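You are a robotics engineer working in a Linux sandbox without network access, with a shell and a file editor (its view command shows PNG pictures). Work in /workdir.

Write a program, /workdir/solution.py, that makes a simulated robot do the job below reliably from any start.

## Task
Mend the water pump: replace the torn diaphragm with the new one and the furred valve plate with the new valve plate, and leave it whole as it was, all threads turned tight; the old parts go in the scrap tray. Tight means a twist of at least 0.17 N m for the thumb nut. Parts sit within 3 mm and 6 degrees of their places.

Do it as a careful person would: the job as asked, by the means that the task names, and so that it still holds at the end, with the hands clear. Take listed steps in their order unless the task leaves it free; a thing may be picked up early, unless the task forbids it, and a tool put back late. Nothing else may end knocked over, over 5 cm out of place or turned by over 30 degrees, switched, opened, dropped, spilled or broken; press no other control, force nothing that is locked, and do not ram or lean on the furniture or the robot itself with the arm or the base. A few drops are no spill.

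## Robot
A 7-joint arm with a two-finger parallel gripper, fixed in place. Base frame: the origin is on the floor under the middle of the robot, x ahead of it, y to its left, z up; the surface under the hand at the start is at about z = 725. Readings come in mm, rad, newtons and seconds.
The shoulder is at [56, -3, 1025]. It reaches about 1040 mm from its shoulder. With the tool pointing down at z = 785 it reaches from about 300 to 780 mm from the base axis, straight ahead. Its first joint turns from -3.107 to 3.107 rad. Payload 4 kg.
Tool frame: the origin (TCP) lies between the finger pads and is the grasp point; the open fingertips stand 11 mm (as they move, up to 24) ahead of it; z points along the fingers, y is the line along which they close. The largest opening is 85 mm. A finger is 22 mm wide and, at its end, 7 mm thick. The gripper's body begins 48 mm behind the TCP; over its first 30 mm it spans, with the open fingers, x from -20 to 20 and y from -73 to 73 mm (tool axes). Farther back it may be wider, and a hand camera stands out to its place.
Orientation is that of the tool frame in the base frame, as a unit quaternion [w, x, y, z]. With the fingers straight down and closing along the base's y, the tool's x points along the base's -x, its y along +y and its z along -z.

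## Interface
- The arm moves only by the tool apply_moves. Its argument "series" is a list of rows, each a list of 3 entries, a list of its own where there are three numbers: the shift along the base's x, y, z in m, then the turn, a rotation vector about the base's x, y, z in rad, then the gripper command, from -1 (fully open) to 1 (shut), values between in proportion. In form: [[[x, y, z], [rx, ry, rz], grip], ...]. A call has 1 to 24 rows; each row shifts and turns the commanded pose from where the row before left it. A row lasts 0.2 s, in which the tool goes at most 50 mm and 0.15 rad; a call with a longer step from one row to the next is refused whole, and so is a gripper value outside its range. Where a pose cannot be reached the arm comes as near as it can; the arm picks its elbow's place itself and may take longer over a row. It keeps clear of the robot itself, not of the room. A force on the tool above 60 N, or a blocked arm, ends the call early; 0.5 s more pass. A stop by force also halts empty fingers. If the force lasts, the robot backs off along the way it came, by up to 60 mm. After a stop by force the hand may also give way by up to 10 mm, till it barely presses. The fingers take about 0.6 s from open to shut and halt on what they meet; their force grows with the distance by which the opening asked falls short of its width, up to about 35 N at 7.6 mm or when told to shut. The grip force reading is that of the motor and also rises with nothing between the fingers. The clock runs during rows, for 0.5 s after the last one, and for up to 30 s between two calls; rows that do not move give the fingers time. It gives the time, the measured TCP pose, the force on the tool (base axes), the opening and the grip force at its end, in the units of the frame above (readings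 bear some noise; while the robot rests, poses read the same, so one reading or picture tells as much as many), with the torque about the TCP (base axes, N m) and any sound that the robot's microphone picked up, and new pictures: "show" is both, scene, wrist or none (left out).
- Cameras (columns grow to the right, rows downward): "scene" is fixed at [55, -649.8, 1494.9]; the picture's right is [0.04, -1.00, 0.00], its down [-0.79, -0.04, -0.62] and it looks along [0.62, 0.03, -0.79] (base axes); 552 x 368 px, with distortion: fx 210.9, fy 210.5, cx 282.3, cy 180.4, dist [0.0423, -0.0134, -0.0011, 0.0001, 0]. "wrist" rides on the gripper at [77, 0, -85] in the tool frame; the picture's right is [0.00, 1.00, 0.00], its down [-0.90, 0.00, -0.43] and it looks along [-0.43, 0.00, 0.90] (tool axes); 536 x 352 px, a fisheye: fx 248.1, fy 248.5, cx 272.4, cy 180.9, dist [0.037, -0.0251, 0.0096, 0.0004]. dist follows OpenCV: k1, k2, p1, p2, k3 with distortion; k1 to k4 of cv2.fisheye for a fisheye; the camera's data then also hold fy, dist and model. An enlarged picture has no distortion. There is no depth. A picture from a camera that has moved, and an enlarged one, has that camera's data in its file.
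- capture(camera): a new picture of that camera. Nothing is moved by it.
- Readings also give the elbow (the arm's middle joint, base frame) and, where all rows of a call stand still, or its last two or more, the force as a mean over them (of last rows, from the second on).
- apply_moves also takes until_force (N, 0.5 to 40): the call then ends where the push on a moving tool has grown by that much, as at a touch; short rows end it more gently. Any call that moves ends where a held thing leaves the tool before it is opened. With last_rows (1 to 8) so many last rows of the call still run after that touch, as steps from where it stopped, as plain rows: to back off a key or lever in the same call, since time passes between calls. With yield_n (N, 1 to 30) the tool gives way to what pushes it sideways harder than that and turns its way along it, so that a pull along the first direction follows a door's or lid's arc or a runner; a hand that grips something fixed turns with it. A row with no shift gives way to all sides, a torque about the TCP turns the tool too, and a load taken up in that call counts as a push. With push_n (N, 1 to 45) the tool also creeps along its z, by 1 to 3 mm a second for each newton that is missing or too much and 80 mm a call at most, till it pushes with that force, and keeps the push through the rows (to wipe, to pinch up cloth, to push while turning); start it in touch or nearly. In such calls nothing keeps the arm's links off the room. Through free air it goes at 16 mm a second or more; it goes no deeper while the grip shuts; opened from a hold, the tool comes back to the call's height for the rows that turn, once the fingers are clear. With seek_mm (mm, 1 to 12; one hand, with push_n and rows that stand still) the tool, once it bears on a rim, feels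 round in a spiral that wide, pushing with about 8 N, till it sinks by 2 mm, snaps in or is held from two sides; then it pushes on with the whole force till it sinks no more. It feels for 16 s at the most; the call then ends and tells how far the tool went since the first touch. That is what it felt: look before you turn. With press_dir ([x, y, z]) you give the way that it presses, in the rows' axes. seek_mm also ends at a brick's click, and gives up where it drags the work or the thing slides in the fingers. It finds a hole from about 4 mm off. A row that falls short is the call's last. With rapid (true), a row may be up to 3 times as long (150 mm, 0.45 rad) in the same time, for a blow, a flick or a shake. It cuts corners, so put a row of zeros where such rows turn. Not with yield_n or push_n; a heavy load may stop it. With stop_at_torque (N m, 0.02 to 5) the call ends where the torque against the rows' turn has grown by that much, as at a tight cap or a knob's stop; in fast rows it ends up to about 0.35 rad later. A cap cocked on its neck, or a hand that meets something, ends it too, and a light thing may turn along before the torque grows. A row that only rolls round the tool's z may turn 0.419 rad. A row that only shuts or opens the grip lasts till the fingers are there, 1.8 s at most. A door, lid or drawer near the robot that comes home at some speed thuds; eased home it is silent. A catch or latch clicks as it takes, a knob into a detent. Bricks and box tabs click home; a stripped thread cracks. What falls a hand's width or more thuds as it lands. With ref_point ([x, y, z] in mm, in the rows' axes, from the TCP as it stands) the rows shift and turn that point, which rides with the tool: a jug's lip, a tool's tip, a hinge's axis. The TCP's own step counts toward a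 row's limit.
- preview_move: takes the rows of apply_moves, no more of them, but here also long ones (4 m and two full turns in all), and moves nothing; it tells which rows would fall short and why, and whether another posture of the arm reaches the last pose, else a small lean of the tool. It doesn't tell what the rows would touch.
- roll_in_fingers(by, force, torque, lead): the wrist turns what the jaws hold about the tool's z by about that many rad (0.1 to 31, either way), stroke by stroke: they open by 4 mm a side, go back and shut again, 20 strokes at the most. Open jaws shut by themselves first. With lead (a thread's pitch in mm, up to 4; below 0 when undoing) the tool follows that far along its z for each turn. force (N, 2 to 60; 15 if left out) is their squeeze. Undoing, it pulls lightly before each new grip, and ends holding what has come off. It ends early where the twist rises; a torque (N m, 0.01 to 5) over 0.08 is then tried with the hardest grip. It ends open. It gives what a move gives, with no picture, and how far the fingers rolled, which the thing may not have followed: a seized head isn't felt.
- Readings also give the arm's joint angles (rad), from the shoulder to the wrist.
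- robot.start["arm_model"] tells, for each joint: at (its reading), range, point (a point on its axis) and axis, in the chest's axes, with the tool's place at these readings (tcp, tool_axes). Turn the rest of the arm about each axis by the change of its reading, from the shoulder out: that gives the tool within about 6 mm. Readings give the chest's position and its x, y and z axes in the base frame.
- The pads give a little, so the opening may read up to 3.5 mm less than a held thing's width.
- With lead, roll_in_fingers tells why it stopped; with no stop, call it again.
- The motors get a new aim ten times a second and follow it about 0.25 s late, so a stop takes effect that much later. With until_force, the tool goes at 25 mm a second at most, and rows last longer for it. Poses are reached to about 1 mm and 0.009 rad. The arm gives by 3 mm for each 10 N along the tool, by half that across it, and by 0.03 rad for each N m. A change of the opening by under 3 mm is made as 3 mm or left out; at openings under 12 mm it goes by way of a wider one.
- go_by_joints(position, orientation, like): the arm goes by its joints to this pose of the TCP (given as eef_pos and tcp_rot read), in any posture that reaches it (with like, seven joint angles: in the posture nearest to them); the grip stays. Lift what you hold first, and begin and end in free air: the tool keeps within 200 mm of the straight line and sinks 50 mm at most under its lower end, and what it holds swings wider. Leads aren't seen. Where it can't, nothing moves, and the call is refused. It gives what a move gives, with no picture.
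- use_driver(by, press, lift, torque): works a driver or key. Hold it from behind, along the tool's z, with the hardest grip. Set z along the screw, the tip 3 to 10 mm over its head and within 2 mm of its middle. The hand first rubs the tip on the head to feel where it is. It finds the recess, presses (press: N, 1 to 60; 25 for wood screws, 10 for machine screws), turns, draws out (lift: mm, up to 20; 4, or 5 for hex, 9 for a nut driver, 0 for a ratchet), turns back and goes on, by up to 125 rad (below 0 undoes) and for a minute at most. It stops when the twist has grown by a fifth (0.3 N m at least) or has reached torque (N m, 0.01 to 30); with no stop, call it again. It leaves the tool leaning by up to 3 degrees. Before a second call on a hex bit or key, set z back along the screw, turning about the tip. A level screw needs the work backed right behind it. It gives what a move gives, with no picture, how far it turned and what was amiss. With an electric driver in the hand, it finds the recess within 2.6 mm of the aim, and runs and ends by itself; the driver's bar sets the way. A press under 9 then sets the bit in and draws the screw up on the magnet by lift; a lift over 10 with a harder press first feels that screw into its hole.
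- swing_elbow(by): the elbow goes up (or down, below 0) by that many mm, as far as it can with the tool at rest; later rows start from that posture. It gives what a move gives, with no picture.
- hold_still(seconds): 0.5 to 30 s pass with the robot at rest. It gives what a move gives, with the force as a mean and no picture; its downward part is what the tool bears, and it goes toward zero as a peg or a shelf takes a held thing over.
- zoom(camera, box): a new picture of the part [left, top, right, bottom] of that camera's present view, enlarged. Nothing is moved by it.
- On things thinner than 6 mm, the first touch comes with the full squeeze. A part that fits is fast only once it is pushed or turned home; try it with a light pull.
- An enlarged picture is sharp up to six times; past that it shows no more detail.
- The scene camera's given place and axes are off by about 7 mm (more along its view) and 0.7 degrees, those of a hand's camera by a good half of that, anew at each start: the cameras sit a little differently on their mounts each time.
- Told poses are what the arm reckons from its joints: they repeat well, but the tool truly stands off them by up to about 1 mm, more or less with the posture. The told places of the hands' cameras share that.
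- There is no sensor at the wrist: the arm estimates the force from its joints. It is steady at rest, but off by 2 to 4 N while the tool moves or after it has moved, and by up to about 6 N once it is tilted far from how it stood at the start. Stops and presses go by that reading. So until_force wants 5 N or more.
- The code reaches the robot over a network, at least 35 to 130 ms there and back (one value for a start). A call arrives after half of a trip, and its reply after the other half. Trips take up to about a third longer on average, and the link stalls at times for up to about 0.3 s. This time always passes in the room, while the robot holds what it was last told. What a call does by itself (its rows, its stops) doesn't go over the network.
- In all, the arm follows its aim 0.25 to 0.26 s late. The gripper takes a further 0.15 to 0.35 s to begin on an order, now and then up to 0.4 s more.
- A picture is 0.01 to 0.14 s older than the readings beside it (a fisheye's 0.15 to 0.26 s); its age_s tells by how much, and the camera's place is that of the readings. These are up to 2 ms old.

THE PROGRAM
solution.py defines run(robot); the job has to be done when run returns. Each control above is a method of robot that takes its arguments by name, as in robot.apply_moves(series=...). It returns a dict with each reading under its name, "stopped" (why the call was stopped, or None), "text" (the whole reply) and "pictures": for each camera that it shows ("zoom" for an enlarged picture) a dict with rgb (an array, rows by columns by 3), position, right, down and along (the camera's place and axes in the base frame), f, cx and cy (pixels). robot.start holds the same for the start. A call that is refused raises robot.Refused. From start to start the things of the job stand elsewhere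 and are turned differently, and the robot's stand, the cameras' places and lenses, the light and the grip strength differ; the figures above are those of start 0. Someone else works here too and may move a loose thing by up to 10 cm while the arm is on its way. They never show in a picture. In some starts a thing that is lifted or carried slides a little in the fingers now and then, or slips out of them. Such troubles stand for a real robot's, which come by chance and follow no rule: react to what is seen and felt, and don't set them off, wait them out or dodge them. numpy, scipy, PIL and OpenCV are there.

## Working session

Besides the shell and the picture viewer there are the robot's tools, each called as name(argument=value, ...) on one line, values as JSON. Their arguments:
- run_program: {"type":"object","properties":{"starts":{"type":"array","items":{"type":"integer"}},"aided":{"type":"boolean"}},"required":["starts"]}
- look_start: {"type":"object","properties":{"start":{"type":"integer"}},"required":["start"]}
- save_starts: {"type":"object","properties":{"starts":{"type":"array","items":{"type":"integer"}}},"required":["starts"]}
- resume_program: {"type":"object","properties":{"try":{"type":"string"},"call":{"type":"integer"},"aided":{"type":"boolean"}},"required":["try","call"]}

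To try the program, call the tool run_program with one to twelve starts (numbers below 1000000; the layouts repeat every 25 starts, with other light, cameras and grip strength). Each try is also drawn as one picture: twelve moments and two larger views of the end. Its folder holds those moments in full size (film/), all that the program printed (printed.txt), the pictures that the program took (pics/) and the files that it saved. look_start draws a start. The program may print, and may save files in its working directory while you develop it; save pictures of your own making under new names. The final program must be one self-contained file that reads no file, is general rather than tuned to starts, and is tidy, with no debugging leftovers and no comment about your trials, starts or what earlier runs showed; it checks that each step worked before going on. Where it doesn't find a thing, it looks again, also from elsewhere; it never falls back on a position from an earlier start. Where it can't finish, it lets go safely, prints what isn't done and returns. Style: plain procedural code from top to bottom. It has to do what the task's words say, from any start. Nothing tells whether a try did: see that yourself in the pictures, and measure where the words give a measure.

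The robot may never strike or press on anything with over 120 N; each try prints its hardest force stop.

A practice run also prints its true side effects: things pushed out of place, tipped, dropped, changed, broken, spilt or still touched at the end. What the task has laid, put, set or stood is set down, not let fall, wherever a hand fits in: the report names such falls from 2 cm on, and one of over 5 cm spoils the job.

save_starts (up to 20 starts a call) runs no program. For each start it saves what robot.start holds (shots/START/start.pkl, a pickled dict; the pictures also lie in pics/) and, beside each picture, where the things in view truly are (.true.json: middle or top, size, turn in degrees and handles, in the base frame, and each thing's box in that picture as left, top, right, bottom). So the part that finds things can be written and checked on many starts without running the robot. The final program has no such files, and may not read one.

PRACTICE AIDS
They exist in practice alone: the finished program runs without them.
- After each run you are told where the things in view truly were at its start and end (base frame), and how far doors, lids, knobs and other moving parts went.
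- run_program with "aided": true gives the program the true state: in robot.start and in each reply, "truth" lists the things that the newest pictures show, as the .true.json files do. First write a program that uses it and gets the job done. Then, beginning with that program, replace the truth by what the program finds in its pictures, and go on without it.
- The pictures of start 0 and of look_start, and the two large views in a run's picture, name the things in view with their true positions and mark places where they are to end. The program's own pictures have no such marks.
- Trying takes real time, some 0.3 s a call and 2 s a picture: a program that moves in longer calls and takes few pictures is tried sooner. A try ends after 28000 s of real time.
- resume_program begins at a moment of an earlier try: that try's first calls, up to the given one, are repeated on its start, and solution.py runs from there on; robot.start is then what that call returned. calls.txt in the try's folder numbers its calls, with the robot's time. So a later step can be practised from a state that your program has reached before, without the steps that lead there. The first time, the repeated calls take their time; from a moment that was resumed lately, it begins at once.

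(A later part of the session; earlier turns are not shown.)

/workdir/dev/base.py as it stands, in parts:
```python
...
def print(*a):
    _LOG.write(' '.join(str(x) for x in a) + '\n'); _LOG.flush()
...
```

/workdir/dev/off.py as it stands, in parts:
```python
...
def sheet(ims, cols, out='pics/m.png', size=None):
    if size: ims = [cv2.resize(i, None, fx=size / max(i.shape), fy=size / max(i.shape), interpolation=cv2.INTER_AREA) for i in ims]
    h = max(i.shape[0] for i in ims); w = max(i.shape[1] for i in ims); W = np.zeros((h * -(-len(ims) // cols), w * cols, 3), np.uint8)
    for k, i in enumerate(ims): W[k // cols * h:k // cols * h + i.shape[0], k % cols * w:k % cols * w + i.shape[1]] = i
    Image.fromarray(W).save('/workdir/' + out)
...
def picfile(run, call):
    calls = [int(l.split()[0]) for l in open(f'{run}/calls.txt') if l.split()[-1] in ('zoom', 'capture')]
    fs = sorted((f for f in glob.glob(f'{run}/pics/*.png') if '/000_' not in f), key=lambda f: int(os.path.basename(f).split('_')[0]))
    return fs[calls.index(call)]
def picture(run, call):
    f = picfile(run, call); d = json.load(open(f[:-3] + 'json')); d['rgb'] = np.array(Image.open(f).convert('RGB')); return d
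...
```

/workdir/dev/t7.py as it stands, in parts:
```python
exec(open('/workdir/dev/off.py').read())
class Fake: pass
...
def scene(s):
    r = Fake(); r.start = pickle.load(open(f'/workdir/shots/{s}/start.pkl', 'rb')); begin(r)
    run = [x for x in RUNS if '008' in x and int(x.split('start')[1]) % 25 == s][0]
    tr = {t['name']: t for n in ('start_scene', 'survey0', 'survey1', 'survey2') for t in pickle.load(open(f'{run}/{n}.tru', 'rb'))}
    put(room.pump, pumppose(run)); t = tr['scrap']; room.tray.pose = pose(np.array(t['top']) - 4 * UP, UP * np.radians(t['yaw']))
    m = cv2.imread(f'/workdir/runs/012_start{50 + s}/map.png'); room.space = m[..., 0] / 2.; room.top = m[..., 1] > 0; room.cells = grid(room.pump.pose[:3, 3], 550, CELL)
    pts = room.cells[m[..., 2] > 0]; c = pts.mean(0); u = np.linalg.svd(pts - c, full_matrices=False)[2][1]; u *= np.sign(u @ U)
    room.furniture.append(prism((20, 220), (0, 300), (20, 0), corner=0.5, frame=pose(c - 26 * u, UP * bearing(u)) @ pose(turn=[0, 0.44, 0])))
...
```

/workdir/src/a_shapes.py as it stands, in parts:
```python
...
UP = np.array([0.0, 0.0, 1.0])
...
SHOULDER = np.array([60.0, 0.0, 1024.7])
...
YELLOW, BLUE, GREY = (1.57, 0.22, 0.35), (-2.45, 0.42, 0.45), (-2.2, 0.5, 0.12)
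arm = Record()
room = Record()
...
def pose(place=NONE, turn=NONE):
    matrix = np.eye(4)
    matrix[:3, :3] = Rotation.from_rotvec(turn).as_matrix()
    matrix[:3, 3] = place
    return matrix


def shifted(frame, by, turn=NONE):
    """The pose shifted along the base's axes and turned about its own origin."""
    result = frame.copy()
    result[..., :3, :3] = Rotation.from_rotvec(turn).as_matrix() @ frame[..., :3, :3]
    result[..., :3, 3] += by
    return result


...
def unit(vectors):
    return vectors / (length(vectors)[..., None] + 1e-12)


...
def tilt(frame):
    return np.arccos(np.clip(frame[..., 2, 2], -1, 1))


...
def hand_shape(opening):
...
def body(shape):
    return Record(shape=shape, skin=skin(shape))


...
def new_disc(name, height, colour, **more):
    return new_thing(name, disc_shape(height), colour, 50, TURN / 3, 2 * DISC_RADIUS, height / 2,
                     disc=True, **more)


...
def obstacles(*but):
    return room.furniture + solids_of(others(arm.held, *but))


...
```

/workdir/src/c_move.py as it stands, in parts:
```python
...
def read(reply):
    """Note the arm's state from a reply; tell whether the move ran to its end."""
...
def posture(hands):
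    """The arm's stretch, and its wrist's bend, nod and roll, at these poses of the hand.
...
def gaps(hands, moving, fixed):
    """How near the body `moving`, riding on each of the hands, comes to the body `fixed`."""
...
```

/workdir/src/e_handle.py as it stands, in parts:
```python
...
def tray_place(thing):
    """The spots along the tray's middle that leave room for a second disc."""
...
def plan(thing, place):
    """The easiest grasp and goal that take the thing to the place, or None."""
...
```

View /workdir/runs/037_start2013/film.png

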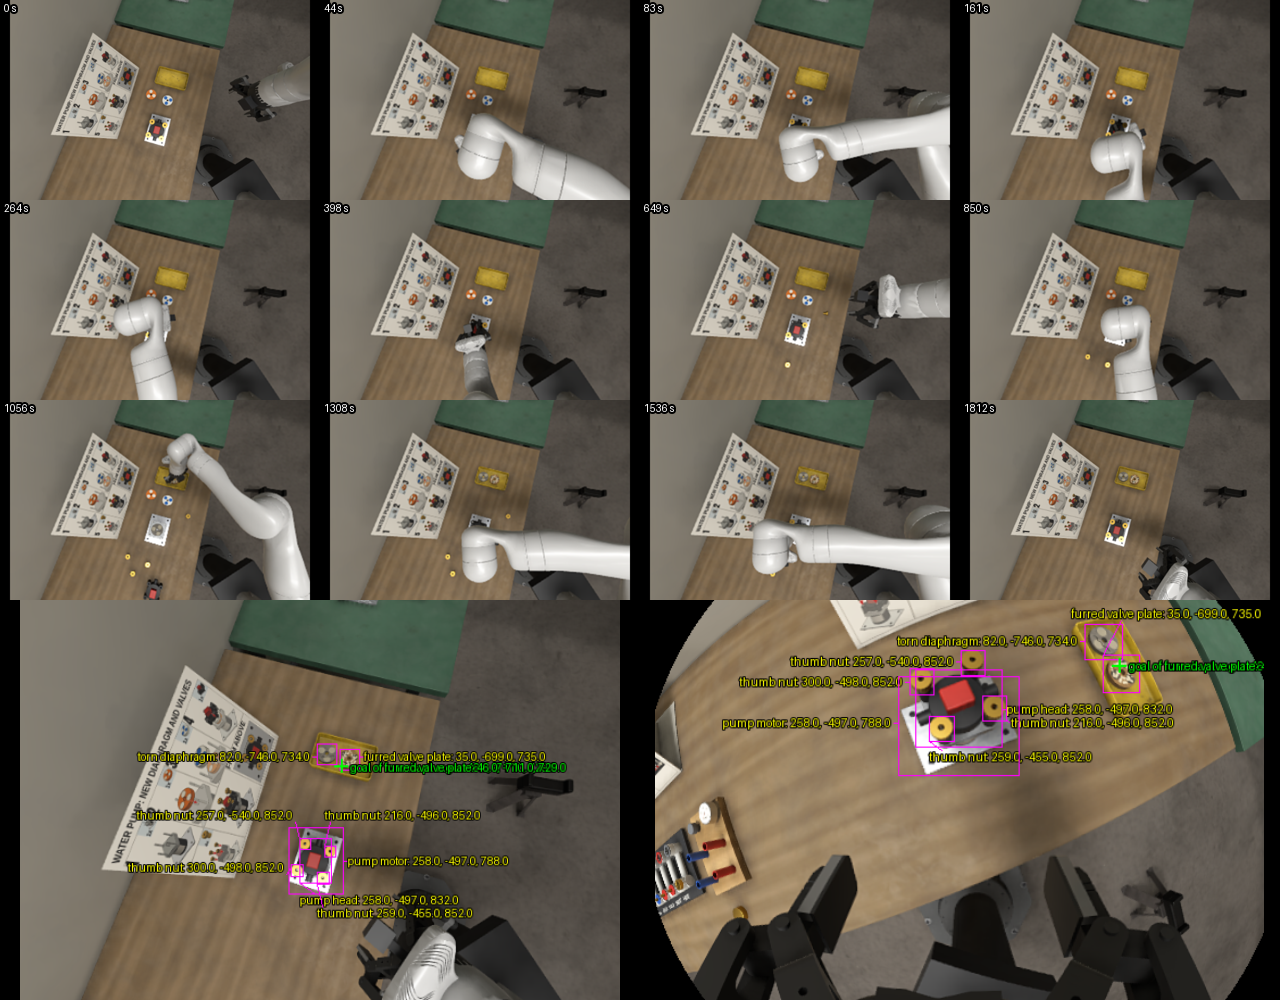

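```bash
cd /workdir; head -5 runs/037_start2013/calls.txt; for d in runs/037_*; do echo $d $(awk '{print $NF}' $d/calls.txt | sort | uniq -c | tr '\n' ' '); done
```

```text
1 0.1 s capture
2 0.4 s zoom
3 4.8 s apply_moves
4 8.8 s apply_moves
5 8.8 s capture
runs/037_start2013 577 apply_moves 15 capture 1 go_by_joints 5 roll_in_fingers 141 zoom
runs/037_start2014 437 apply_moves 8 capture 4 roll_in_fingers 90 zoom
runs/037_start2015 431 apply_moves 7 capture 4 roll_in_fingers 85 zoom
runs/037_start2016 429 apply_moves 7 capture 4 roll_in_fingers 86 zoom
runs/037_start2017 526 apply_moves 10 capture 1 go_by_joints 8 roll_in_fingers 108 zoom
runs/037_start2018 468 apply_moves 9 capture 5 roll_in_fingers 96 zoom
runs/037_start2019 453 apply_moves 7 capture 5 roll_in_fingers 85 zoom
runs/037_start2020 428 apply_moves 7 capture 5 roll_in_fingers 85 zoom
runs/037_start2021 467 apply_moves 8 capture 5 roll_in_fingers 93 zoom
runs/037_start2022 426 apply_moves 7 capture 6 roll_in_fingers 85 zoom
runs/037_start2023 545 apply_moves 11 capture 4 roll_in_fingers 118 zoom
runs/037_start2024 467 apply_moves 9 capture 4 roll_in_fingers 93 zoom
```

run_program(starts=[2000,2001,2002,2003,2004,2005,2006,2007,2008,2009,2010,2012])

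```text
start 2000: the program ran to its end; ended at 1448 s after 538 calls; force stops 0; side effects: none; picture: runs/038_start2000/film.png
truly, at the start (base frame, mm): new diaphragm middle [389.0, -599.0, 730.0], turned -156.0 degrees; new valve plate middle [450.0, -671.0, 731.0], turned -175.0 degrees; pump head middle [470.0, -499.0, 832.0], turned -135.0 degrees; thumb nut middle [470.0, -456.0, 852.0], turned -135.0 degrees; thumb nut middle [513.0, -499.0, 852.0], turned -135.0 degrees; thumb nut middle [428.0, -499.0, 852.0], turned -135.0 degrees; thumb nut middle [470.0, -541.0, 852.0], turned -135.0 degrees; scrap top [258.0, -711.0, 729.0], turned -135.0 degrees
truly, at the end (base frame, mm): pump head middle [470.0, -497.0, 832.0], turned -135.0 degrees; thumb nut middle [470.0, -455.0, 852.0], turned -23.0 degrees; thumb nut middle [512.0, -498.0, 852.0], turned -29.0 degrees; thumb nut middle [428.0, -498.0, 852.0], turned -53.0 degrees; thumb nut middle [470.0, -540.0, 852.0], turned 20.0 degrees; torn diaphragm middle [270.0, -724.0, 734.0], turned -165.0 degrees; furred valve plate middle [224.0, -677.0, 735.0], turned -135.0 degrees; scrap top [258.0, -711.0, 729.0], turned -135.0 degrees; pump motor middle [470.0, -498.0, 788.0], turned -135.0 degrees
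The pump is mended.

start 2001: the program ran to its end; ended at 1452 s after 527 calls; force stops 0; side effects: none; picture: runs/038_start2001/film.png
truly, at the start (base frame, mm): new diaphragm middle [252.0, -616.0, 730.0], turned -115.0 degrees; new valve plate middle [193.0, -519.0, 731.0], turned -74.0 degrees; pump head middle [364.0, -534.0, 832.0], turned -135.0 degrees; thumb nut middle [364.0, -491.0, 852.0], turned -135.0 degrees; thumb nut middle [407.0, -534.0, 852.0], turned -135.0 degrees; thumb nut middle [322.0, -534.0, 852.0], turned -135.0 degrees; thumb nut middle [364.0, -576.0, 852.0], turned -135.0 degrees; scrap top [152.0, -746.0, 729.0], turned -135.0 degrees; pump motor middle [364.0, -534.0, 788.0], turned -135.0 degrees; scrap tray middle [152.0, -746.0, 739.0], turned -135.0 degrees
truly, at the end (base frame, mm): pump head middle [365.0, -532.0, 832.0], turned -135.0 degrees; thumb nut middle [365.0, -490.0, 852.0], turned -50.0 degrees; thumb nut middle [406.0, -533.0, 852.0], turned -35.0 degrees; thumb nut middle [322.0, -532.0, 852.0], turned -23.0 degrees; thumb nut middle [364.0, -575.0, 852.0], turned -11.0 degrees; torn diaphragm middle [164.0, -759.0, 734.0], turned 180.0 degrees; furred valve plate middle [118.0, -712.0, 735.0], turned -165.0 degrees; scrap top [152.0, -746.0, 729.0], turned -135.0 degrees; pump motor middle [364.0, -533.0, 788.0], turned -136.0 degrees
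The pump is mended.

start 2002: the program ran to its end; ended at 1414 s after 534 calls; force stops 0; side effects: none; picture: runs/038_start2002/film.png
truly, at the start (base frame, mm): new diaphragm middle [216.0, -585.0, 730.0], turned 72.0 degrees; new valve plate middle [177.0, -472.0, 731.0], turned -108.0 degrees; pump head middle [329.0, -499.0, 832.0], turned -135.0 degrees; thumb nut middle [329.0, -456.0, 852.0], turned -135.0 degrees; thumb nut middle [371.0, -499.0, 852.0], turned -135.0 degrees; thumb nut middle [286.0, -499.0, 852.0], turned -135.0 degrees; thumb nut middle [329.0, -541.0, 852.0], turned -135.0 degrees; scrap top [117.0, -711.0, 729.0], turned -135.0 degrees; scrap tray middle [117.0, -711.0, 739.0], turned -135.0 degrees; pump motor middle [329.0, -499.0, 788.0], turned -135.0 degrees
truly, at the end (base frame, mm): pump head middle [330.0, -497.0, 832.0], turned -137.0 degrees; thumb nut middle [331.0, -455.0, 852.0], turned -5.0 degrees; thumb nut middle [372.0, -498.0, 852.0], turned -43.0 degrees; thumb nut middle [287.0, -496.0, 852.0], turned 36.0 degrees; thumb nut middle [328.0, -539.0, 852.0], turned -38.0 degrees; torn diaphragm middle [129.0, -723.0, 734.0], turned -180.0 degrees; furred valve plate middle [82.0, -676.0, 735.0], turned -150.0 degrees; scrap top [117.0, -711.0, 729.0], turned -135.0 degrees; pump motor middle [330.0, -497.0, 788.0], turned -137.0 degrees
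The pump is mended.

start 2003: the program ran to its end; ended at 1435 s after 569 calls; force stops 0; side effects: none; picture: runs/038_start2003/film.png
truly, at the start (base frame, mm): new diaphragm middle [188.0, -549.0, 730.0], turned 49.0 degrees; new valve plate middle [560.0, -361.0, 731.0], turned 155.0 degrees; pump head middle [435.0, -463.0, 832.0], turned -135.0 degrees; thumb nut middle [435.0, -421.0, 852.0], turned -135.0 degrees; thumb nut middle [477.0, -463.0, 852.0], turned -135.0 degrees; thumb nut middle [392.0, -463.0, 852.0], turned -135.0 degrees; thumb nut middle [435.0, -506.0, 852.0], turned -135.0 degrees; scrap top [330.0, -673.0, 729.0], turned 97.0 degrees; pump motor middle [435.0, -463.0, 788.0], turned -135.0 degrees; scrap tray middle [330.0, -673.0, 739.0], turned 97.0 degrees
truly, at the end (base frame, mm): pump head middle [435.0, -463.0, 832.0], turned -135.0 degrees; thumb nut middle [435.0, -420.0, 852.0], turned 22.0 degrees; thumb nut middle [478.0, -463.0, 852.0], turned -47.0 degrees; thumb nut middle [393.0, -463.0, 852.0], turned -49.0 degrees; thumb nut middle [435.0, -505.0, 852.0], turned -40.0 degrees; torn diaphragm middle [380.0, -667.0, 734.0], turned -98.0 degrees; furred valve plate middle [315.0, -677.0, 735.0], turned -158.0 degrees; scrap top [330.0, -674.0, 729.0], turned 97.0 degrees; pump motor middle [435.0, -463.0, 788.0], turned -135.0 degrees; scrap tray middle [330.0, -674.0, 739.0], turned 97.0 degrees
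The pump is mended.

start 2004: the program ran to its end; ended at 1459 s after 571 calls; force stops 0; side effects: none; picture: runs/038_start2004/film.png
truly, at the start (base frame, mm): new diaphragm middle [158.0, -595.0, 730.0], turned -156.0 degrees; new valve plate middle [249.0, -692.0, 731.0], turned 113.0 degrees; pump head middle [258.0, -499.0, 832.0], turned -135.0 degrees; thumb nut middle [258.0, -456.0, 852.0], turned -135.0 degrees; thumb nut middle [301.0, -499.0, 852.0], turned -135.0 degrees; thumb nut middle [216.0, -499.0, 852.0], turned -135.0 degrees; thumb nut middle [258.0, -541.0, 852.0], turned -135.0 degrees; scrap top [46.0, -711.0, 729.0], turned -135.0 degrees; red pipe middle [568.0, -112.0, 763.0], turned -135.0 degrees; red pipe middle [606.0, -151.0, 763.0], turned -135.0 degrees
truly, at the end (base frame, mm): pump head middle [260.0, -499.0, 832.0], turned -136.0 degrees; thumb nut middle [260.0, -456.0, 852.0], turned -41.0 degrees; thumb nut middle [302.0, -499.0, 852.0], turned 25.0 degrees; thumb nut middle [217.0, -498.0, 852.0], turned -22.0 degrees; thumb nut middle [259.0, -541.0, 852.0], turned -34.0 degrees; torn diaphragm middle [82.0, -747.0, 734.0], turned -150.0 degrees; furred valve plate middle [34.0, -700.0, 735.0], turned -165.0 degrees; scrap top [46.0, -711.0, 729.0], turned -135.0 degrees; pump motor middle [259.0, -499.0, 788.0], turned -136.0 degrees
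The pump is mended.

start 2005: the program ran to its end; ended at 1536 s after 569 calls; force stops 0; side effects: none; picture: runs/038_start2005/film.png
truly, at the start (base frame, mm): new diaphragm middle [274.0, -629.0, 730.0], turned 30.0 degrees; new valve plate middle [429.0, -728.0, 731.0], turned -124.0 degrees; pump head middle [400.0, -569.0, 832.0], turned -135.0 degrees; thumb nut middle [400.0, -527.0, 852.0], turned -135.0 degrees; thumb nut middle [442.0, -569.0, 852.0], turned -135.0 degrees; thumb nut middle [357.0, -569.0, 852.0], turned -135.0 degrees; thumb nut middle [400.0, -612.0, 852.0], turned -135.0 degrees; scrap top [187.0, -781.0, 729.0], turned -135.0 degrees; red pipe middle [709.0, -183.0, 763.0], turned -135.0 degrees; brass inlet cap middle [686.0, -85.0, 732.0], turned -135.0 degrees; red pipe middle [747.0, -221.0, 763.0], turned -135.0 degrees; blue pipe middle [756.0, -136.0, 763.0], turned -135.0 degrees; blue pipe middle [794.0, -175.0, 763.0], turned -135.0 degrees; parts board middle [771.0, -198.0, 735.0], turned -135.0 degrees; pressure gauge middle [791.0, -265.0, 753.0], turned -135.0 degrees
truly, at the end (base frame, mm): pump head middle [400.0, -569.0, 832.0], turned -135.0 degrees; thumb nut middle [399.0, -527.0, 852.0], turned -40.0 degrees; thumb nut middle [442.0, -569.0, 852.0], turned -7.0 degrees; thumb nut middle [357.0, -569.0, 852.0], turned -34.0 degrees; thumb nut middle [400.0, -611.0, 852.0], turned 35.0 degrees; torn diaphragm middle [198.0, -794.0, 734.0], turned -165.0 degrees; furred valve plate middle [153.0, -747.0, 735.0], turned -165.0 degrees; scrap top [187.0, -781.0, 729.0], turned -135.0 degrees; pump motor middle [400.0, -569.0, 788.0], turned -135.0 degrees
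The pump is mended.

start 2006: the program ran to its end; ended at 1415 s after 549 calls; force stops 0; side effects: none; picture: runs/038_start2006/film.png
truly, at the start (base frame, mm): new diaphragm middle [154.0, -634.0, 730.0], turned 168.0 degrees; new valve plate middle [183.0, -477.0, 731.0], turned 86.0 degrees; pump head middle [293.0, -534.0, 832.0], turned -135.0 degrees; thumb nut middle [293.0, -491.0, 852.0], turned -135.0 degrees; thumb nut middle [336.0, -534.0, 852.0], turned -135.0 degrees; thumb nut middle [251.0, -534.0, 852.0], turned -135.0 degrees; thumb nut middle [293.0, -576.0, 852.0], turned -135.0 degrees; scrap top [81.0, -746.0, 729.0], turned -135.0 degrees; red pipe middle [603.0, -148.0, 763.0], turned -135.0 degrees; red pipe middle [641.0, -186.0, 763.0], turned -135.0 degrees; pressure gauge middle [685.0, -230.0, 753.0], turned -135.0 degrees; blue pipe middle [650.0, -101.0, 763.0], turned -135.0 degrees; blue pipe middle [688.0, -139.0, 763.0], turned -135.0 degrees; parts board middle [665.0, -163.0, 735.0], turned -135.0 degrees; brass inlet cap middle [580.0, -50.0, 732.0], turned -135.0 degrees; end stop middle [728.0, -179.0, 750.0], turned -135.0 degrees
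truly, at the end (base frame, mm): pump head middle [294.0, -534.0, 832.0], turned -135.0 degrees; thumb nut middle [294.0, -491.0, 852.0], turned -20.0 degrees; thumb nut middle [337.0, -534.0, 852.0], turned -27.0 degrees; thumb nut middle [252.0, -533.0, 852.0], turned -37.0 degrees; thumb nut middle [294.0, -576.0, 852.0], turned -76.0 degrees; torn diaphragm middle [94.0, -759.0, 734.0], turned 180.0 degrees; furred valve plate middle [46.0, -713.0, 735.0], turned -165.0 degrees; scrap top [82.0, -746.0, 729.0], turned -135.0 degrees; pump motor middle [294.0, -533.0, 788.0], turned -135.0 degrees
The pump is mended.

start 2007: the program ran to its end; ended at 1435 s after 586 calls; force stops 0; side effects: none; picture: runs/038_start2007/film.png
truly, at the start (base frame, mm): new diaphragm middle [286.0, -329.0, 730.0], turned 104.0 degrees; new valve plate middle [249.0, -522.0, 731.0], turned -60.0 degrees; pump head middle [400.0, -428.0, 832.0], turned -135.0 degrees; thumb nut middle [400.0, -385.0, 852.0], turned -135.0 degrees; thumb nut middle [442.0, -428.0, 852.0], turned -135.0 degrees; thumb nut middle [357.0, -428.0, 852.0], turned -135.0 degrees; thumb nut middle [400.0, -470.0, 852.0], turned -135.0 degrees; scrap top [187.0, -640.0, 729.0], turned -135.0 degrees
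truly, at the end (base frame, mm): pump head middle [401.0, -427.0, 832.0], turned -135.0 degrees; thumb nut middle [401.0, -385.0, 852.0], turned -18.0 degrees; thumb nut middle [443.0, -427.0, 852.0], turned -48.0 degrees; thumb nut middle [358.0, -427.0, 852.0], turned -30.0 degrees; thumb nut middle [400.0, -470.0, 852.0], turned 52.0 degrees; torn diaphragm middle [153.0, -604.0, 734.0], turned -165.0 degrees; furred valve plate middle [201.0, -653.0, 735.0], turned -165.0 degrees; scrap top [187.0, -640.0, 729.0], turned -135.0 degrees; pump motor middle [400.0, -427.0, 788.0], turned -135.0 degrees
The pump is mended.

start 2008: the program ran to its end; ended at 1363 s after 535 calls; force stops 0; side effects: none; picture: runs/038_start2008/film.png
truly, at the start (base frame, mm): new diaphragm middle [349.0, -243.0, 730.0], turned 56.0 degrees; new valve plate middle [197.0, -677.0, 731.0], turned 168.0 degrees; pump head middle [329.0, -428.0, 832.0], turned -135.0 degrees; thumb nut middle [329.0, -385.0, 852.0], turned -135.0 degrees; thumb nut middle [371.0, -428.0, 852.0], turned -135.0 degrees; thumb nut middle [286.0, -428.0, 852.0], turned -135.0 degrees; thumb nut middle [329.0, -470.0, 852.0], turned -135.0 degrees; scrap top [110.0, -509.0, 729.0], turned 48.0 degrees; scrap tray middle [110.0, -509.0, 739.0], turned 48.0 degrees; pump motor middle [329.0, -428.0, 788.0], turned -135.0 degrees
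truly, at the end (base frame, mm): pump head middle [329.0, -427.0, 832.0], turned -136.0 degrees; thumb nut middle [330.0, -384.0, 852.0], turned -67.0 degrees; thumb nut middle [371.0, -427.0, 852.0], turned 7.0 degrees; thumb nut middle [287.0, -426.0, 852.0], turned -39.0 degrees; thumb nut middle [328.0, -469.0, 852.0], turned 25.0 degrees; torn diaphragm middle [147.0, -543.0, 734.0], turned -162.0 degrees; furred valve plate middle [80.0, -474.0, 735.0], turned -162.0 degrees; scrap top [110.0, -509.0, 729.0], turned 48.0 degrees; pump motor middle [329.0, -427.0, 788.0], turned -136.0 degrees; scrap tray middle [110.0, -509.0, 739.0], turned 48.0 degrees
The pump is mended.

start 2009: the program ran to its end; ended at 1445 s after 582 calls; force stops 0; side effects: none; picture: runs/038_start2009/film.png
truly, at the start (base frame, mm): new diaphragm middle [243.0, -601.0, 730.0], turned -38.0 degrees; new valve plate middle [102.0, -476.0, 731.0], turned 120.0 degrees; pump head middle [293.0, -463.0, 832.0], turned -135.0 degrees; thumb nut middle [293.0, -421.0, 852.0], turned -135.0 degrees; thumb nut middle [336.0, -463.0, 852.0], turned -135.0 degrees; thumb nut middle [251.0, -463.0, 852.0], turned -135.0 degrees; thumb nut middle [293.0, -506.0, 852.0], turned -135.0 degrees; scrap top [81.0, -675.0, 729.0], turned -135.0 degrees; scrap tray middle [81.0, -675.0, 739.0], turned -135.0 degrees; pump motor middle [293.0, -463.0, 788.0], turned -135.0 degrees
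truly, at the end (base frame, mm): pump head middle [292.0, -464.0, 832.0], turned -135.0 degrees; thumb nut middle [292.0, -420.0, 852.0], turned -66.0 degrees; thumb nut middle [335.0, -463.0, 852.0], turned 129.0 degrees; thumb nut middle [250.0, -462.0, 852.0], turned -26.0 degrees; thumb nut middle [292.0, -505.0, 852.0], turned 18.0 degrees; torn diaphragm middle [116.0, -711.0, 734.0], turned -165.0 degrees; furred valve plate middle [69.0, -663.0, 735.0], turned -165.0 degrees; scrap top [81.0, -675.0, 729.0], turned -135.0 degrees; pump motor middle [292.0, -463.0, 788.0], turned -135.0 degrees
The pump is mended.

start 2010: the program ran to its end; ended at 1409 s after 545 calls; force stops 0; side effects: none; picture: runs/038_start2010/film.png
truly, at the start (base frame, mm): new diaphragm middle [169.0, -412.0, 730.0], turned -65.0 degrees; new valve plate middle [435.0, -492.0, 731.0], turned 122.0 degrees; pump head middle [364.0, -392.0, 832.0], turned -135.0 degrees; thumb nut middle [364.0, -350.0, 852.0], turned -135.0 degrees; thumb nut middle [407.0, -392.0, 852.0], turned -135.0 degrees; thumb nut middle [322.0, -392.0, 852.0], turned -135.0 degrees; thumb nut middle [364.0, -435.0, 852.0], turned -135.0 degrees; scrap top [152.0, -605.0, 729.0], turned -135.0 degrees
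truly, at the end (base frame, mm): pump head middle [364.0, -389.0, 832.0], turned -138.0 degrees; thumb nut middle [367.0, -347.0, 852.0], turned -72.0 degrees; thumb nut middle [407.0, -391.0, 852.0], turned 5.0 degrees; thumb nut middle [322.0, -387.0, 852.0], turned -70.0 degrees; thumb nut middle [362.0, -432.0, 852.0], turned 4.0 degrees; torn diaphragm middle [140.0, -593.0, 734.0], turned -179.0 degrees; furred valve plate middle [188.0, -640.0, 735.0], turned -150.0 degrees; scrap top [152.0, -605.0, 729.0], turned -135.0 degrees; pump motor middle [364.0, -389.0, 788.0], turned -138.0 degrees
The pump is mended.

start 2012: the program ran to its end; ended at 1526 s after 639 calls; force stops 0; side effects: none; picture: runs/038_start2012/film.png
truly, at the start (base frame, mm): new diaphragm middle [320.0, -583.0, 730.0], turned 72.0 degrees; new valve plate middle [418.0, -507.0, 731.0], turned 71.0 degrees; pump head middle [364.0, -392.0, 832.0], turned -135.0 degrees; thumb nut middle [364.0, -350.0, 852.0], turned -135.0 degrees; thumb nut middle [407.0, -392.0, 852.0], turned -135.0 degrees; thumb nut middle [322.0, -392.0, 852.0], turned -135.0 degrees; thumb nut middle [364.0, -435.0, 852.0], turned -135.0 degrees; scrap top [204.0, -494.0, 729.0], turned 141.0 degrees; pump motor middle [364.0, -392.0, 788.0], turned -135.0 degrees; red pipe middle [674.0, -6.0, 763.0], turned -135.0 degrees; red pipe middle [712.0, -45.0, 763.0], turned -135.0 degrees; pressure gauge middle [756.0, -88.0, 753.0], turned -135.0 degrees
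truly, at the end (base frame, mm): pump head middle [364.0, -391.0, 832.0], turned -137.0 degrees; thumb nut middle [366.0, -349.0, 852.0], turned 50.0 degrees; thumb nut middle [407.0, -393.0, 852.0], turned -171.0 degrees; thumb nut middle [322.0, -389.0, 852.0], turned -40.0 degrees; thumb nut middle [362.0, -433.0, 852.0], turned -34.0 degrees; torn diaphragm middle [172.0, -533.0, 734.0], turned 141.0 degrees; furred valve plate middle [239.0, -463.0, 735.0], turned -144.0 degrees; scrap top [204.0, -494.0, 729.0], turned 141.0 degrees; pump motor middle [364.0, -391.0, 788.0], turned -137.0 degrees; scrap tray middle [204.0, -494.0, 739.0], turned 141.0 degrees
The pump is mended.
```

```bash
cd /workdir; python3 dev/verify.py 038 && ls -la pics/verify_038.png; for d in runs/038_*; do echo $d $(awk '{print $NF}' $d/calls.txt | sort | uniq -c | tr '\n' ' '); done
```

```text
-rw-r--r-- 1 agent agent 2231262 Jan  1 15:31 pics/verify_038.png
runs/038_start2000 437 apply_moves 8 capture 4 roll_in_fingers 89 zoom
runs/038_start2001 429 apply_moves 7 capture 6 roll_in_fingers 85 zoom
runs/038_start2002 435 apply_moves 7 capture 7 roll_in_fingers 85 zoom
runs/038_start2003 462 apply_moves 8 capture 6 roll_in_fingers 93 zoom
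runs/038_start2004 469 apply_moves 7 capture 6 roll_in_fingers 89 zoom
runs/038_start2005 452 apply_moves 10 capture 4 roll_in_fingers 103 zoom
runs/038_start2006 446 apply_moves 8 capture 6 roll_in_fingers 89 zoom
runs/038_start2007 474 apply_moves 8 capture 1 go_by_joints 5 roll_in_fingers 98 zoom
runs/038_start2008 435 apply_moves 8 capture 4 roll_in_fingers 88 zoom
runs/038_start2009 475 apply_moves 8 capture 6 roll_in_fingers 93 zoom
runs/038_start2010 447 apply_moves 7 capture 6 roll_in_fingers 85 zoom
runs/038_start2012 514 apply_moves 10 capture 4 roll_in_fingers 111 zoom
```

View /workdir/pics/verify_038.png

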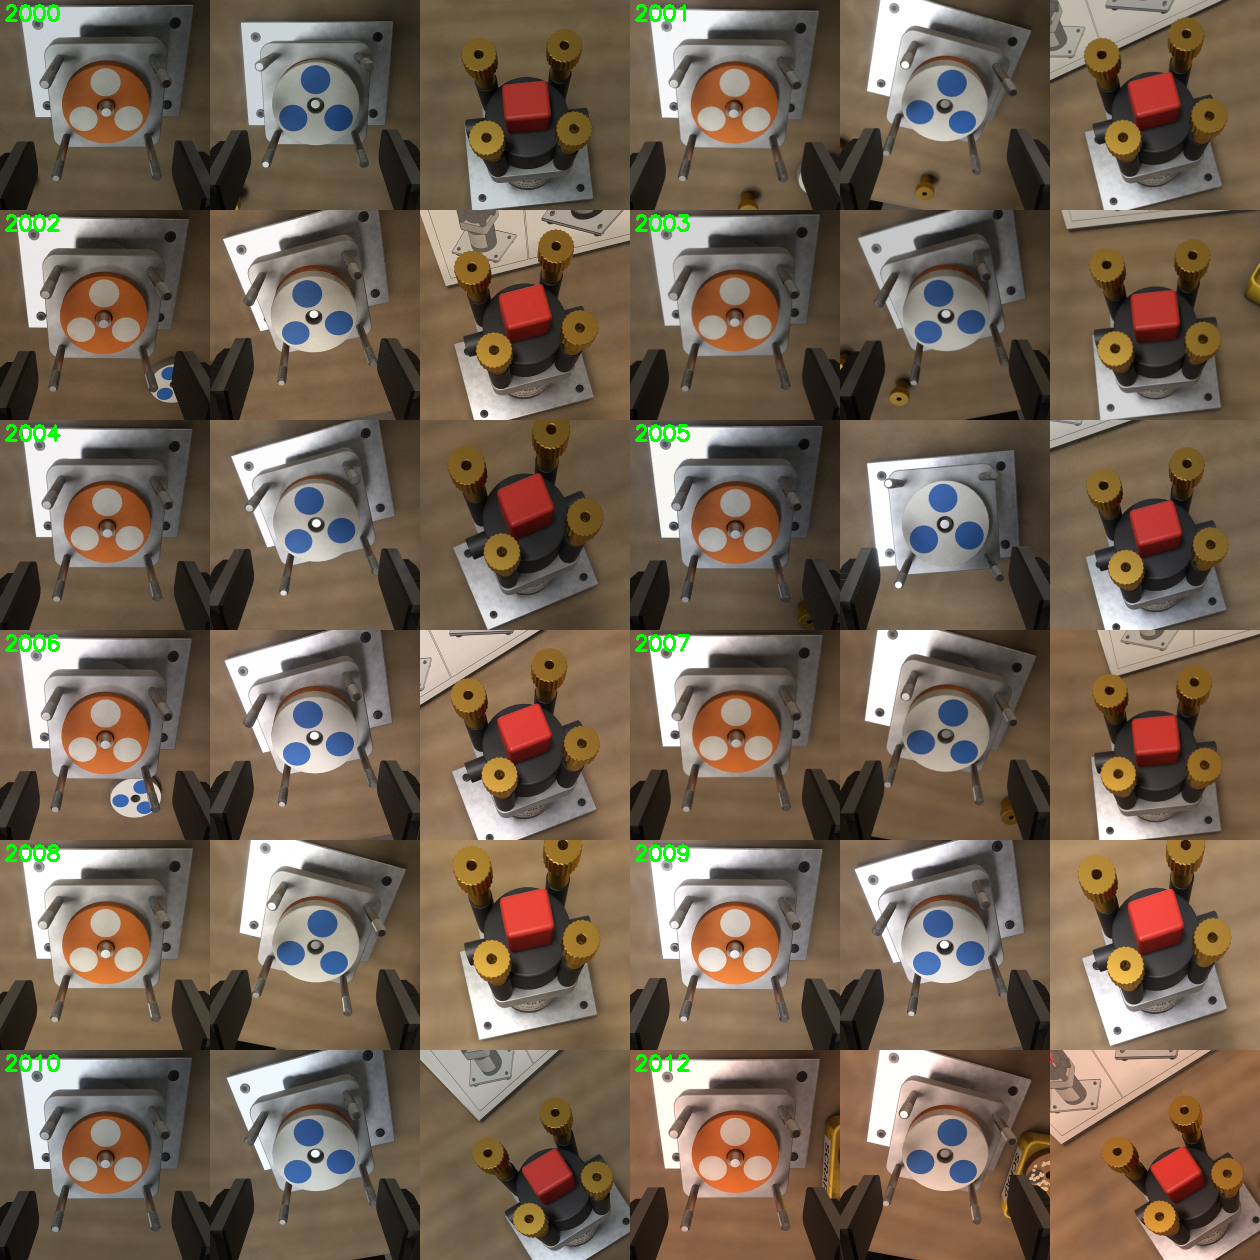

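```bash
cd /workdir; cat > dev/extra.py <<'EOF'
"""Per try: the close-ups before and after each search beyond the opening survey."""
import sys, glob, json, os, cv2, numpy as np
rows = []
for run in sorted(glob.glob(f'/workdir/runs/{sys.argv[1]}_*')):
    calls = [l.split() for l in open(run + '/calls.txt') if l.split()[-1] in ('zoom', 'capture')]
    fs = sorted((f for f in glob.glob(f'{run}/pics/*.png') if '/000_' not in f), key=lambda f: int(os.path.basename(f).split('_')[0]))
    for k, c in enumerate(calls):
        if c[-1] == 'capture' and float(c[1]) > 200 and int(c[0]) > 70:
            t = []
            for j in (k - 2, k - 1, k, k + 1, k + 2, k + 3):
                im = cv2.resize(cv2.imread(fs[j]), (200, 150 if j == k else 150), interpolation=cv2.INTER_AREA)
                cv2.putText(im, f"{run[-4:]} #{calls[j][0]} {float(calls[j][1]):.0f}s", (3, 14), 0, 0.5, (0, 255, 0), 1); t.append(im)
            rows.append(np.hstack(t)); print(run[-4:], c[:2])
cv2.imwrite(f'/workdir/pics/extra_{sys.argv[1]}.png', np.vstack(rows))
EOF
python3 dev/extra.py 038; for d in runs/037_*; do echo ${d: -4} $(awk '$NF=="capture" && $1>70 {printf "#%s@%ds ", $1, $2}' $d/calls.txt); done
```

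```text
2000 ['354', '820.5']
2003 ['341', '767.3']
2005 ['252', '670.7']
2005 ['278', '703.2']
2005 ['370', '834.2']
2006 ['380', '913.3']
2007 ['383', '901.5']
2008 ['522', '1336.2']
2009 ['442', '1078.5']
2012 ['398', '916.2']
2012 ['496', '1153.1']
2012 ['626', '1499.9']
2013 #117@312s #127@344s #137@377s #160@448s #186@515s #227@625s #336@938s #677@1652s
2014 #77@186s
2015
2016
2017 #83@201s #422@1025s #445@1061s
2018 #157@438s #565@1405s
2019
2020
2021 #152@441s
2022
2023 #75@186s #134@350s #164@415s #531@1236s
2024 #114@313s #132@337s
```

View /workdir/pics/extra_038.png

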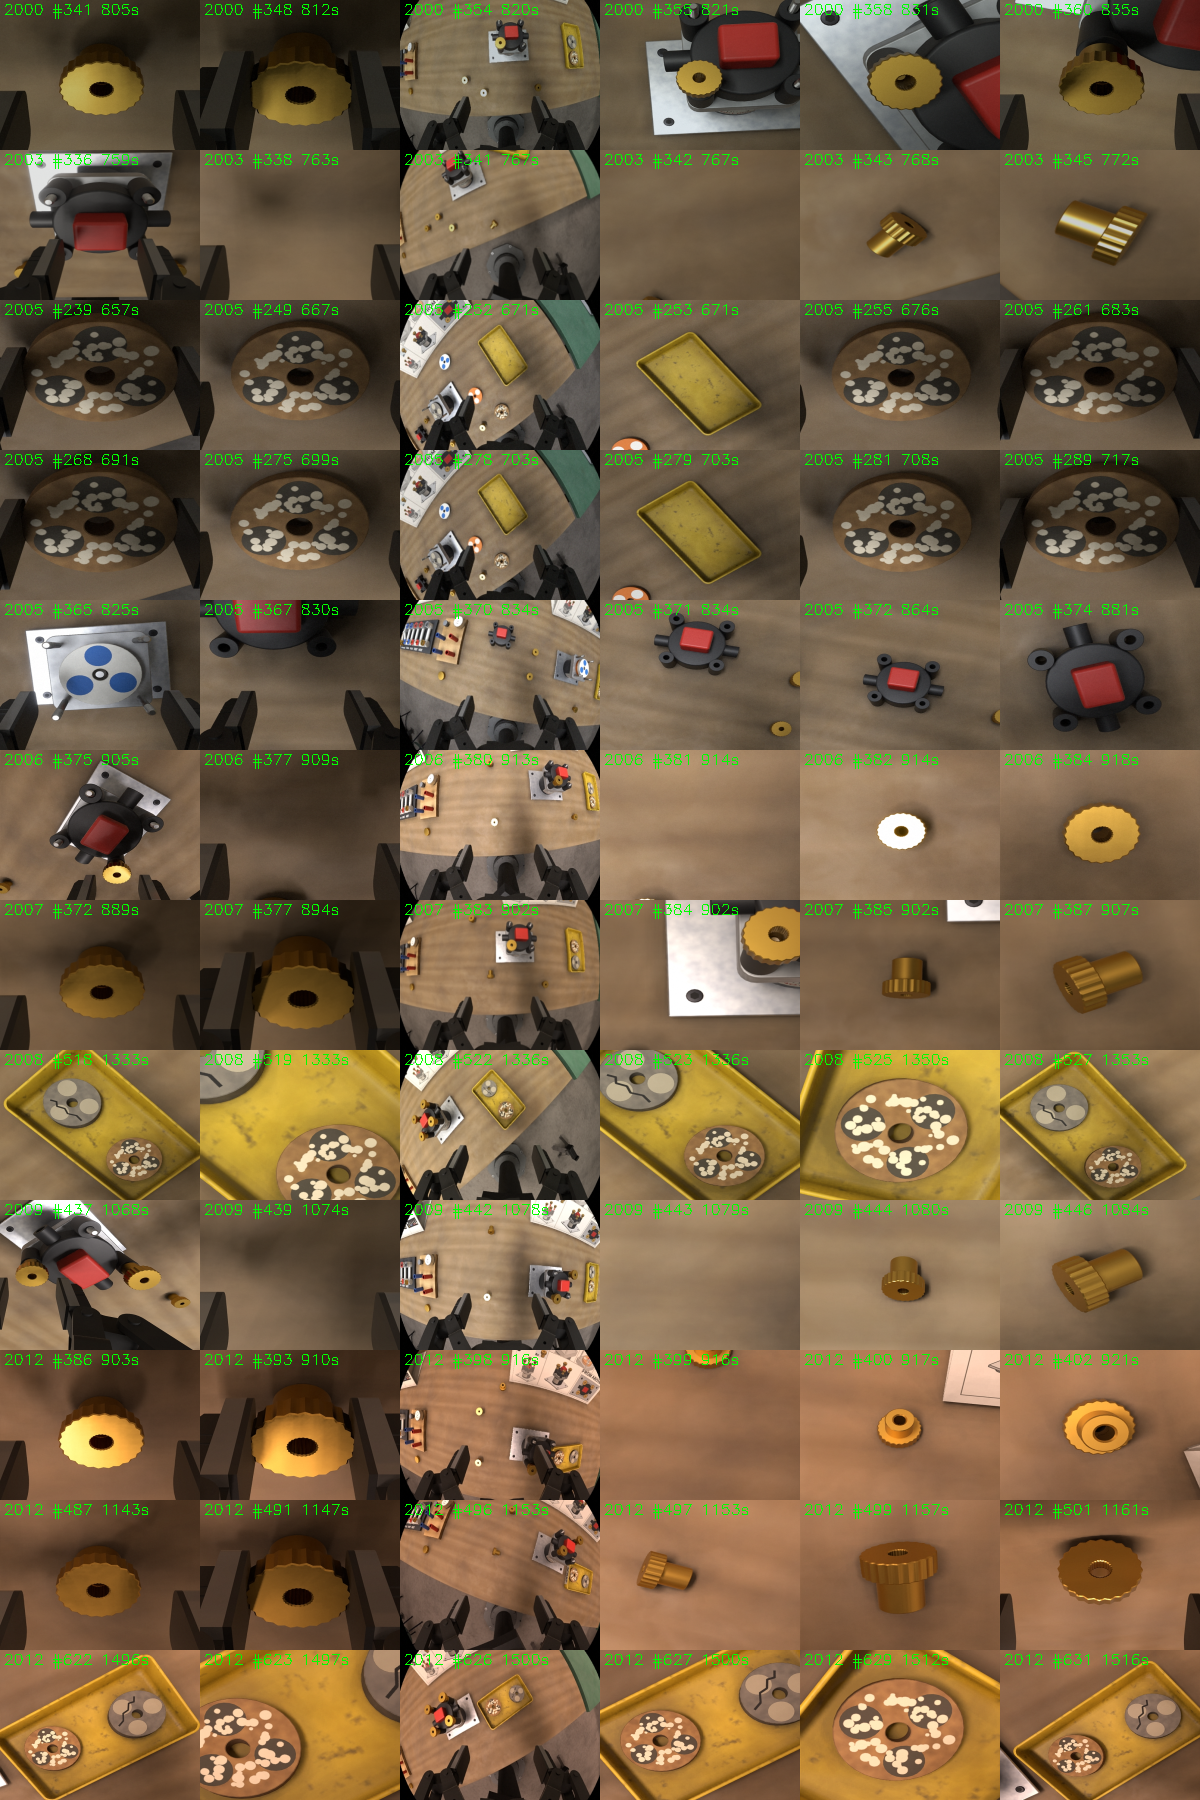

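```bash
cd /workdir; sed -n '222,305p' runs/038_start2005/calls.txt | awk '{printf "%s:%s:%s ", $1, $2, substr($NF,1,1)}'; cat > /tmp/v.py <<'EOF'
exec(open('/workdir/dev/off.py').read())
run = 'runs/038_start2005'
calls = [int(l.split()[0]) for l in open(f'{run}/calls.txt') if l.split()[-1] in ('zoom', 'capture')]
ims = []
for c in [c for c in calls if 225 <= c <= 305]:
    p = picture(run, c); im = cv2.resize(p['rgb'], (210, 170), interpolation=cv2.INTER_AREA); cv2.putText(im, f"#{c} z{p['position'][2]:.0f}", (3, 14), 0, 0.5, (0, 255, 0), 1); ims.append(im)
sheet(ims, 6)
EOF
python3 /tmp/v.py
```

```text
222:630.9:a 223:633.7:a 224:633.8:z 225:637.5:a 226:637.6:z 227:641.8:a 228:642.5:a 229:643.3:a 230:644.1:a 231:645.8:a 232:645.9:z 233:648.6:a 234:649.7:a 235:653.4:a 236:653.5:z 237:653.7:z 238:656.7:a 239:656.8:z 240:657.8:a 241:658.6:a 242:659.4:a 243:660.1:a 244:660.9:a 245:661.7:a 246:664.1:a 247:665.3:a 248:666.7:a 249:666.7:z 250:669.0:a 251:670.6:a 252:670.7:c 253:670.9:z 254:675.7:a 255:675.8:z 256:678.5:a 257:679.3:a 258:680.0:a 259:680.8:a 260:682.7:a 261:682.8:z 262:684.2:a 263:685.2:a 264:687.7:a 265:687.8:z 266:688.1:z 267:691.3:a 268:691.4:z 269:692.4:a 270:693.2:a 271:693.9:a 272:696.6:a 273:697.7:a 274:699.1:a 275:699.2:z 276:701.5:a 277:703.1:a 278:703.2:c 279:703.3:z 280:708.4:a 281:708.5:z 282:711.3:a 283:712.1:a 284:712.9:a 285:713.7:a 286:714.4:a 287:715.2:a 288:716.9:a 289:717.0:z 290:718.4:a 291:719.4:a 292:721.7:a 293:721.8:z 294:722.1:z 295:723.3:a 296:728.4:a 297:729.5:a 298:730.9:a 299:731.0:z 300:733.2:a 301:736.4:a 302:736.5:z 303:739.7:a 304:739.8:z 305:744.3:a 
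```

View /workdir/pics/m.png

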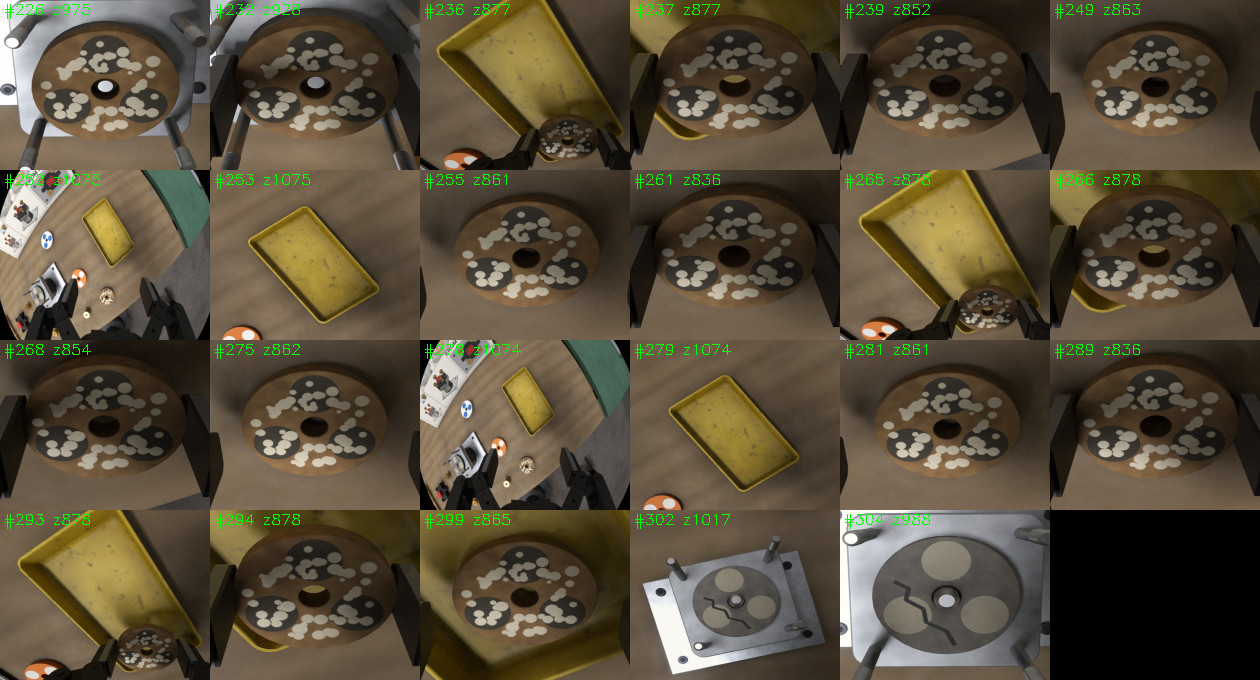

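```bash
cd /workdir; ls shots | tr '\n' ' '; ls runs/012_start55/ runs/008* | head -20; cat > dev/t41.py <<'EOF'
__name__ = 'x'
exec(open('/workdir/dev/t7.py').read()); way_down = _way_down
rng = np.random.default_rng(0)
for s in map(int, sys.argv[1:]):
    scene(s)
    for part in room.nuts + [room.head]: part.on = None; part.pose = None
    d = new_disc('d', 12, GREY); true = room.tray.pose.copy(); out = []; lost = 0; N = 14
    for k in range(N):
        arm.held = None; d.pose = room.pump.pose @ pose(UP * 92); room.tray.pose = shifted(true, rng.normal(0, 4, 3) * (1, 1, 0))
        c = plan(d, tray_place(d)); e = c.goal @ c.grasp
        g = gaps([e, shifted(e, UP * 6), e @ pose(-UP * 30)], body(hand_shape(66)), body(obstacles(d)))
        arm.held, arm.in_hand = d, np.linalg.inv(c.grasp)
        room.tray.pose = shifted(room.tray.pose, 2.5 * unit((true[:3, 3] - SHOULDER) * (1, 1, 0)))
        ok = plan(d, tray_place(d)) is not None; lost += not ok
        out.append(f"{180 - np.degrees(tilt(e)):.0f}/{posture(e).stretch:.0f}/{min(g[1:]):.1f}{'' if ok else ' LOST'}")
    print(s, f'lost {lost}/{N}', ' | '.join(out), flush=True)
EOF
timeout 560 python3 dev/t41.py 5 0 1 6
```

```text
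0 1 10 100 101 102 103 104 105 106 107 108 109 11 110 111 125 126 127 128 129 130 131 132 133 134 135 136 150 151 152 153 154 155 156 157 158 159 160 161 175 176 177 178 179 180 181 182 183 184 185 186 2 200 201 202 203 204 205 206 207 208 209 210 211 3 4 5 6 7 8 9 runs/008_start2:
cal0.pkl
cal0.png
cal0.tru
cal1.pkl
cal1.png
cal1.tru
cal2.pkl
cal2.png
cal2.tru
cal3.pkl
cal3.png
cal3.tru
cal4.pkl
cal4.png
cal4.tru
calls.txt
film.png
log.txt
newh0.pkl
5 lost 1/14 5/726/6.8 | 5/727/6.8 | 5/722/6.8 | 5/727/6.8 | 5/725/6.8 | 5/727/6.8 | 5/721/6.8 | 5/729/6.8 LOST | 5/725/6.8 | 5/727/6.8 | 5/726/6.8 | 5/725/6.8 | 5/725/6.8 | 10/704/7.0
0 lost 0/14 0/694/7.0 | 0/690/7.0 | 0/692/7.0 | 0/695/7.0 | 0/693/7.0 | 0/701/7.0 | 0/700/7.0 | 0/694/7.0 | 0/692/7.0 | 0/694/7.0 | 0/699/7.0 | 0/697/7.0 | 0/688/7.0 | 0/697/7.0
1 lost 0/14 5/684/6.8 | 5/691/6.8 | 5/681/6.8 | 5/686/6.8 | 5/690/6.8 | 5/685/6.8 | 5/691/6.8 | 5/690/6.8 | 5/685/6.8 | 5/687/6.8 | 5/690/6.8 | 5/684/6.8 | 5/684/6.8 | 5/687/6.8
6 lost 0/14 5/685/6.8 | 5/690/6.8 | 5/680/6.8 | 5/680/6.8 | 5/681/6.8 | 5/684/6.8 | 5/687/6.8 | 5/689/6.8 | 5/685/6.8 | 5/686/6.8 | 5/686/6.8 | 5/684/6.8 | 5/687/6.8 | 5/685/6.8
```

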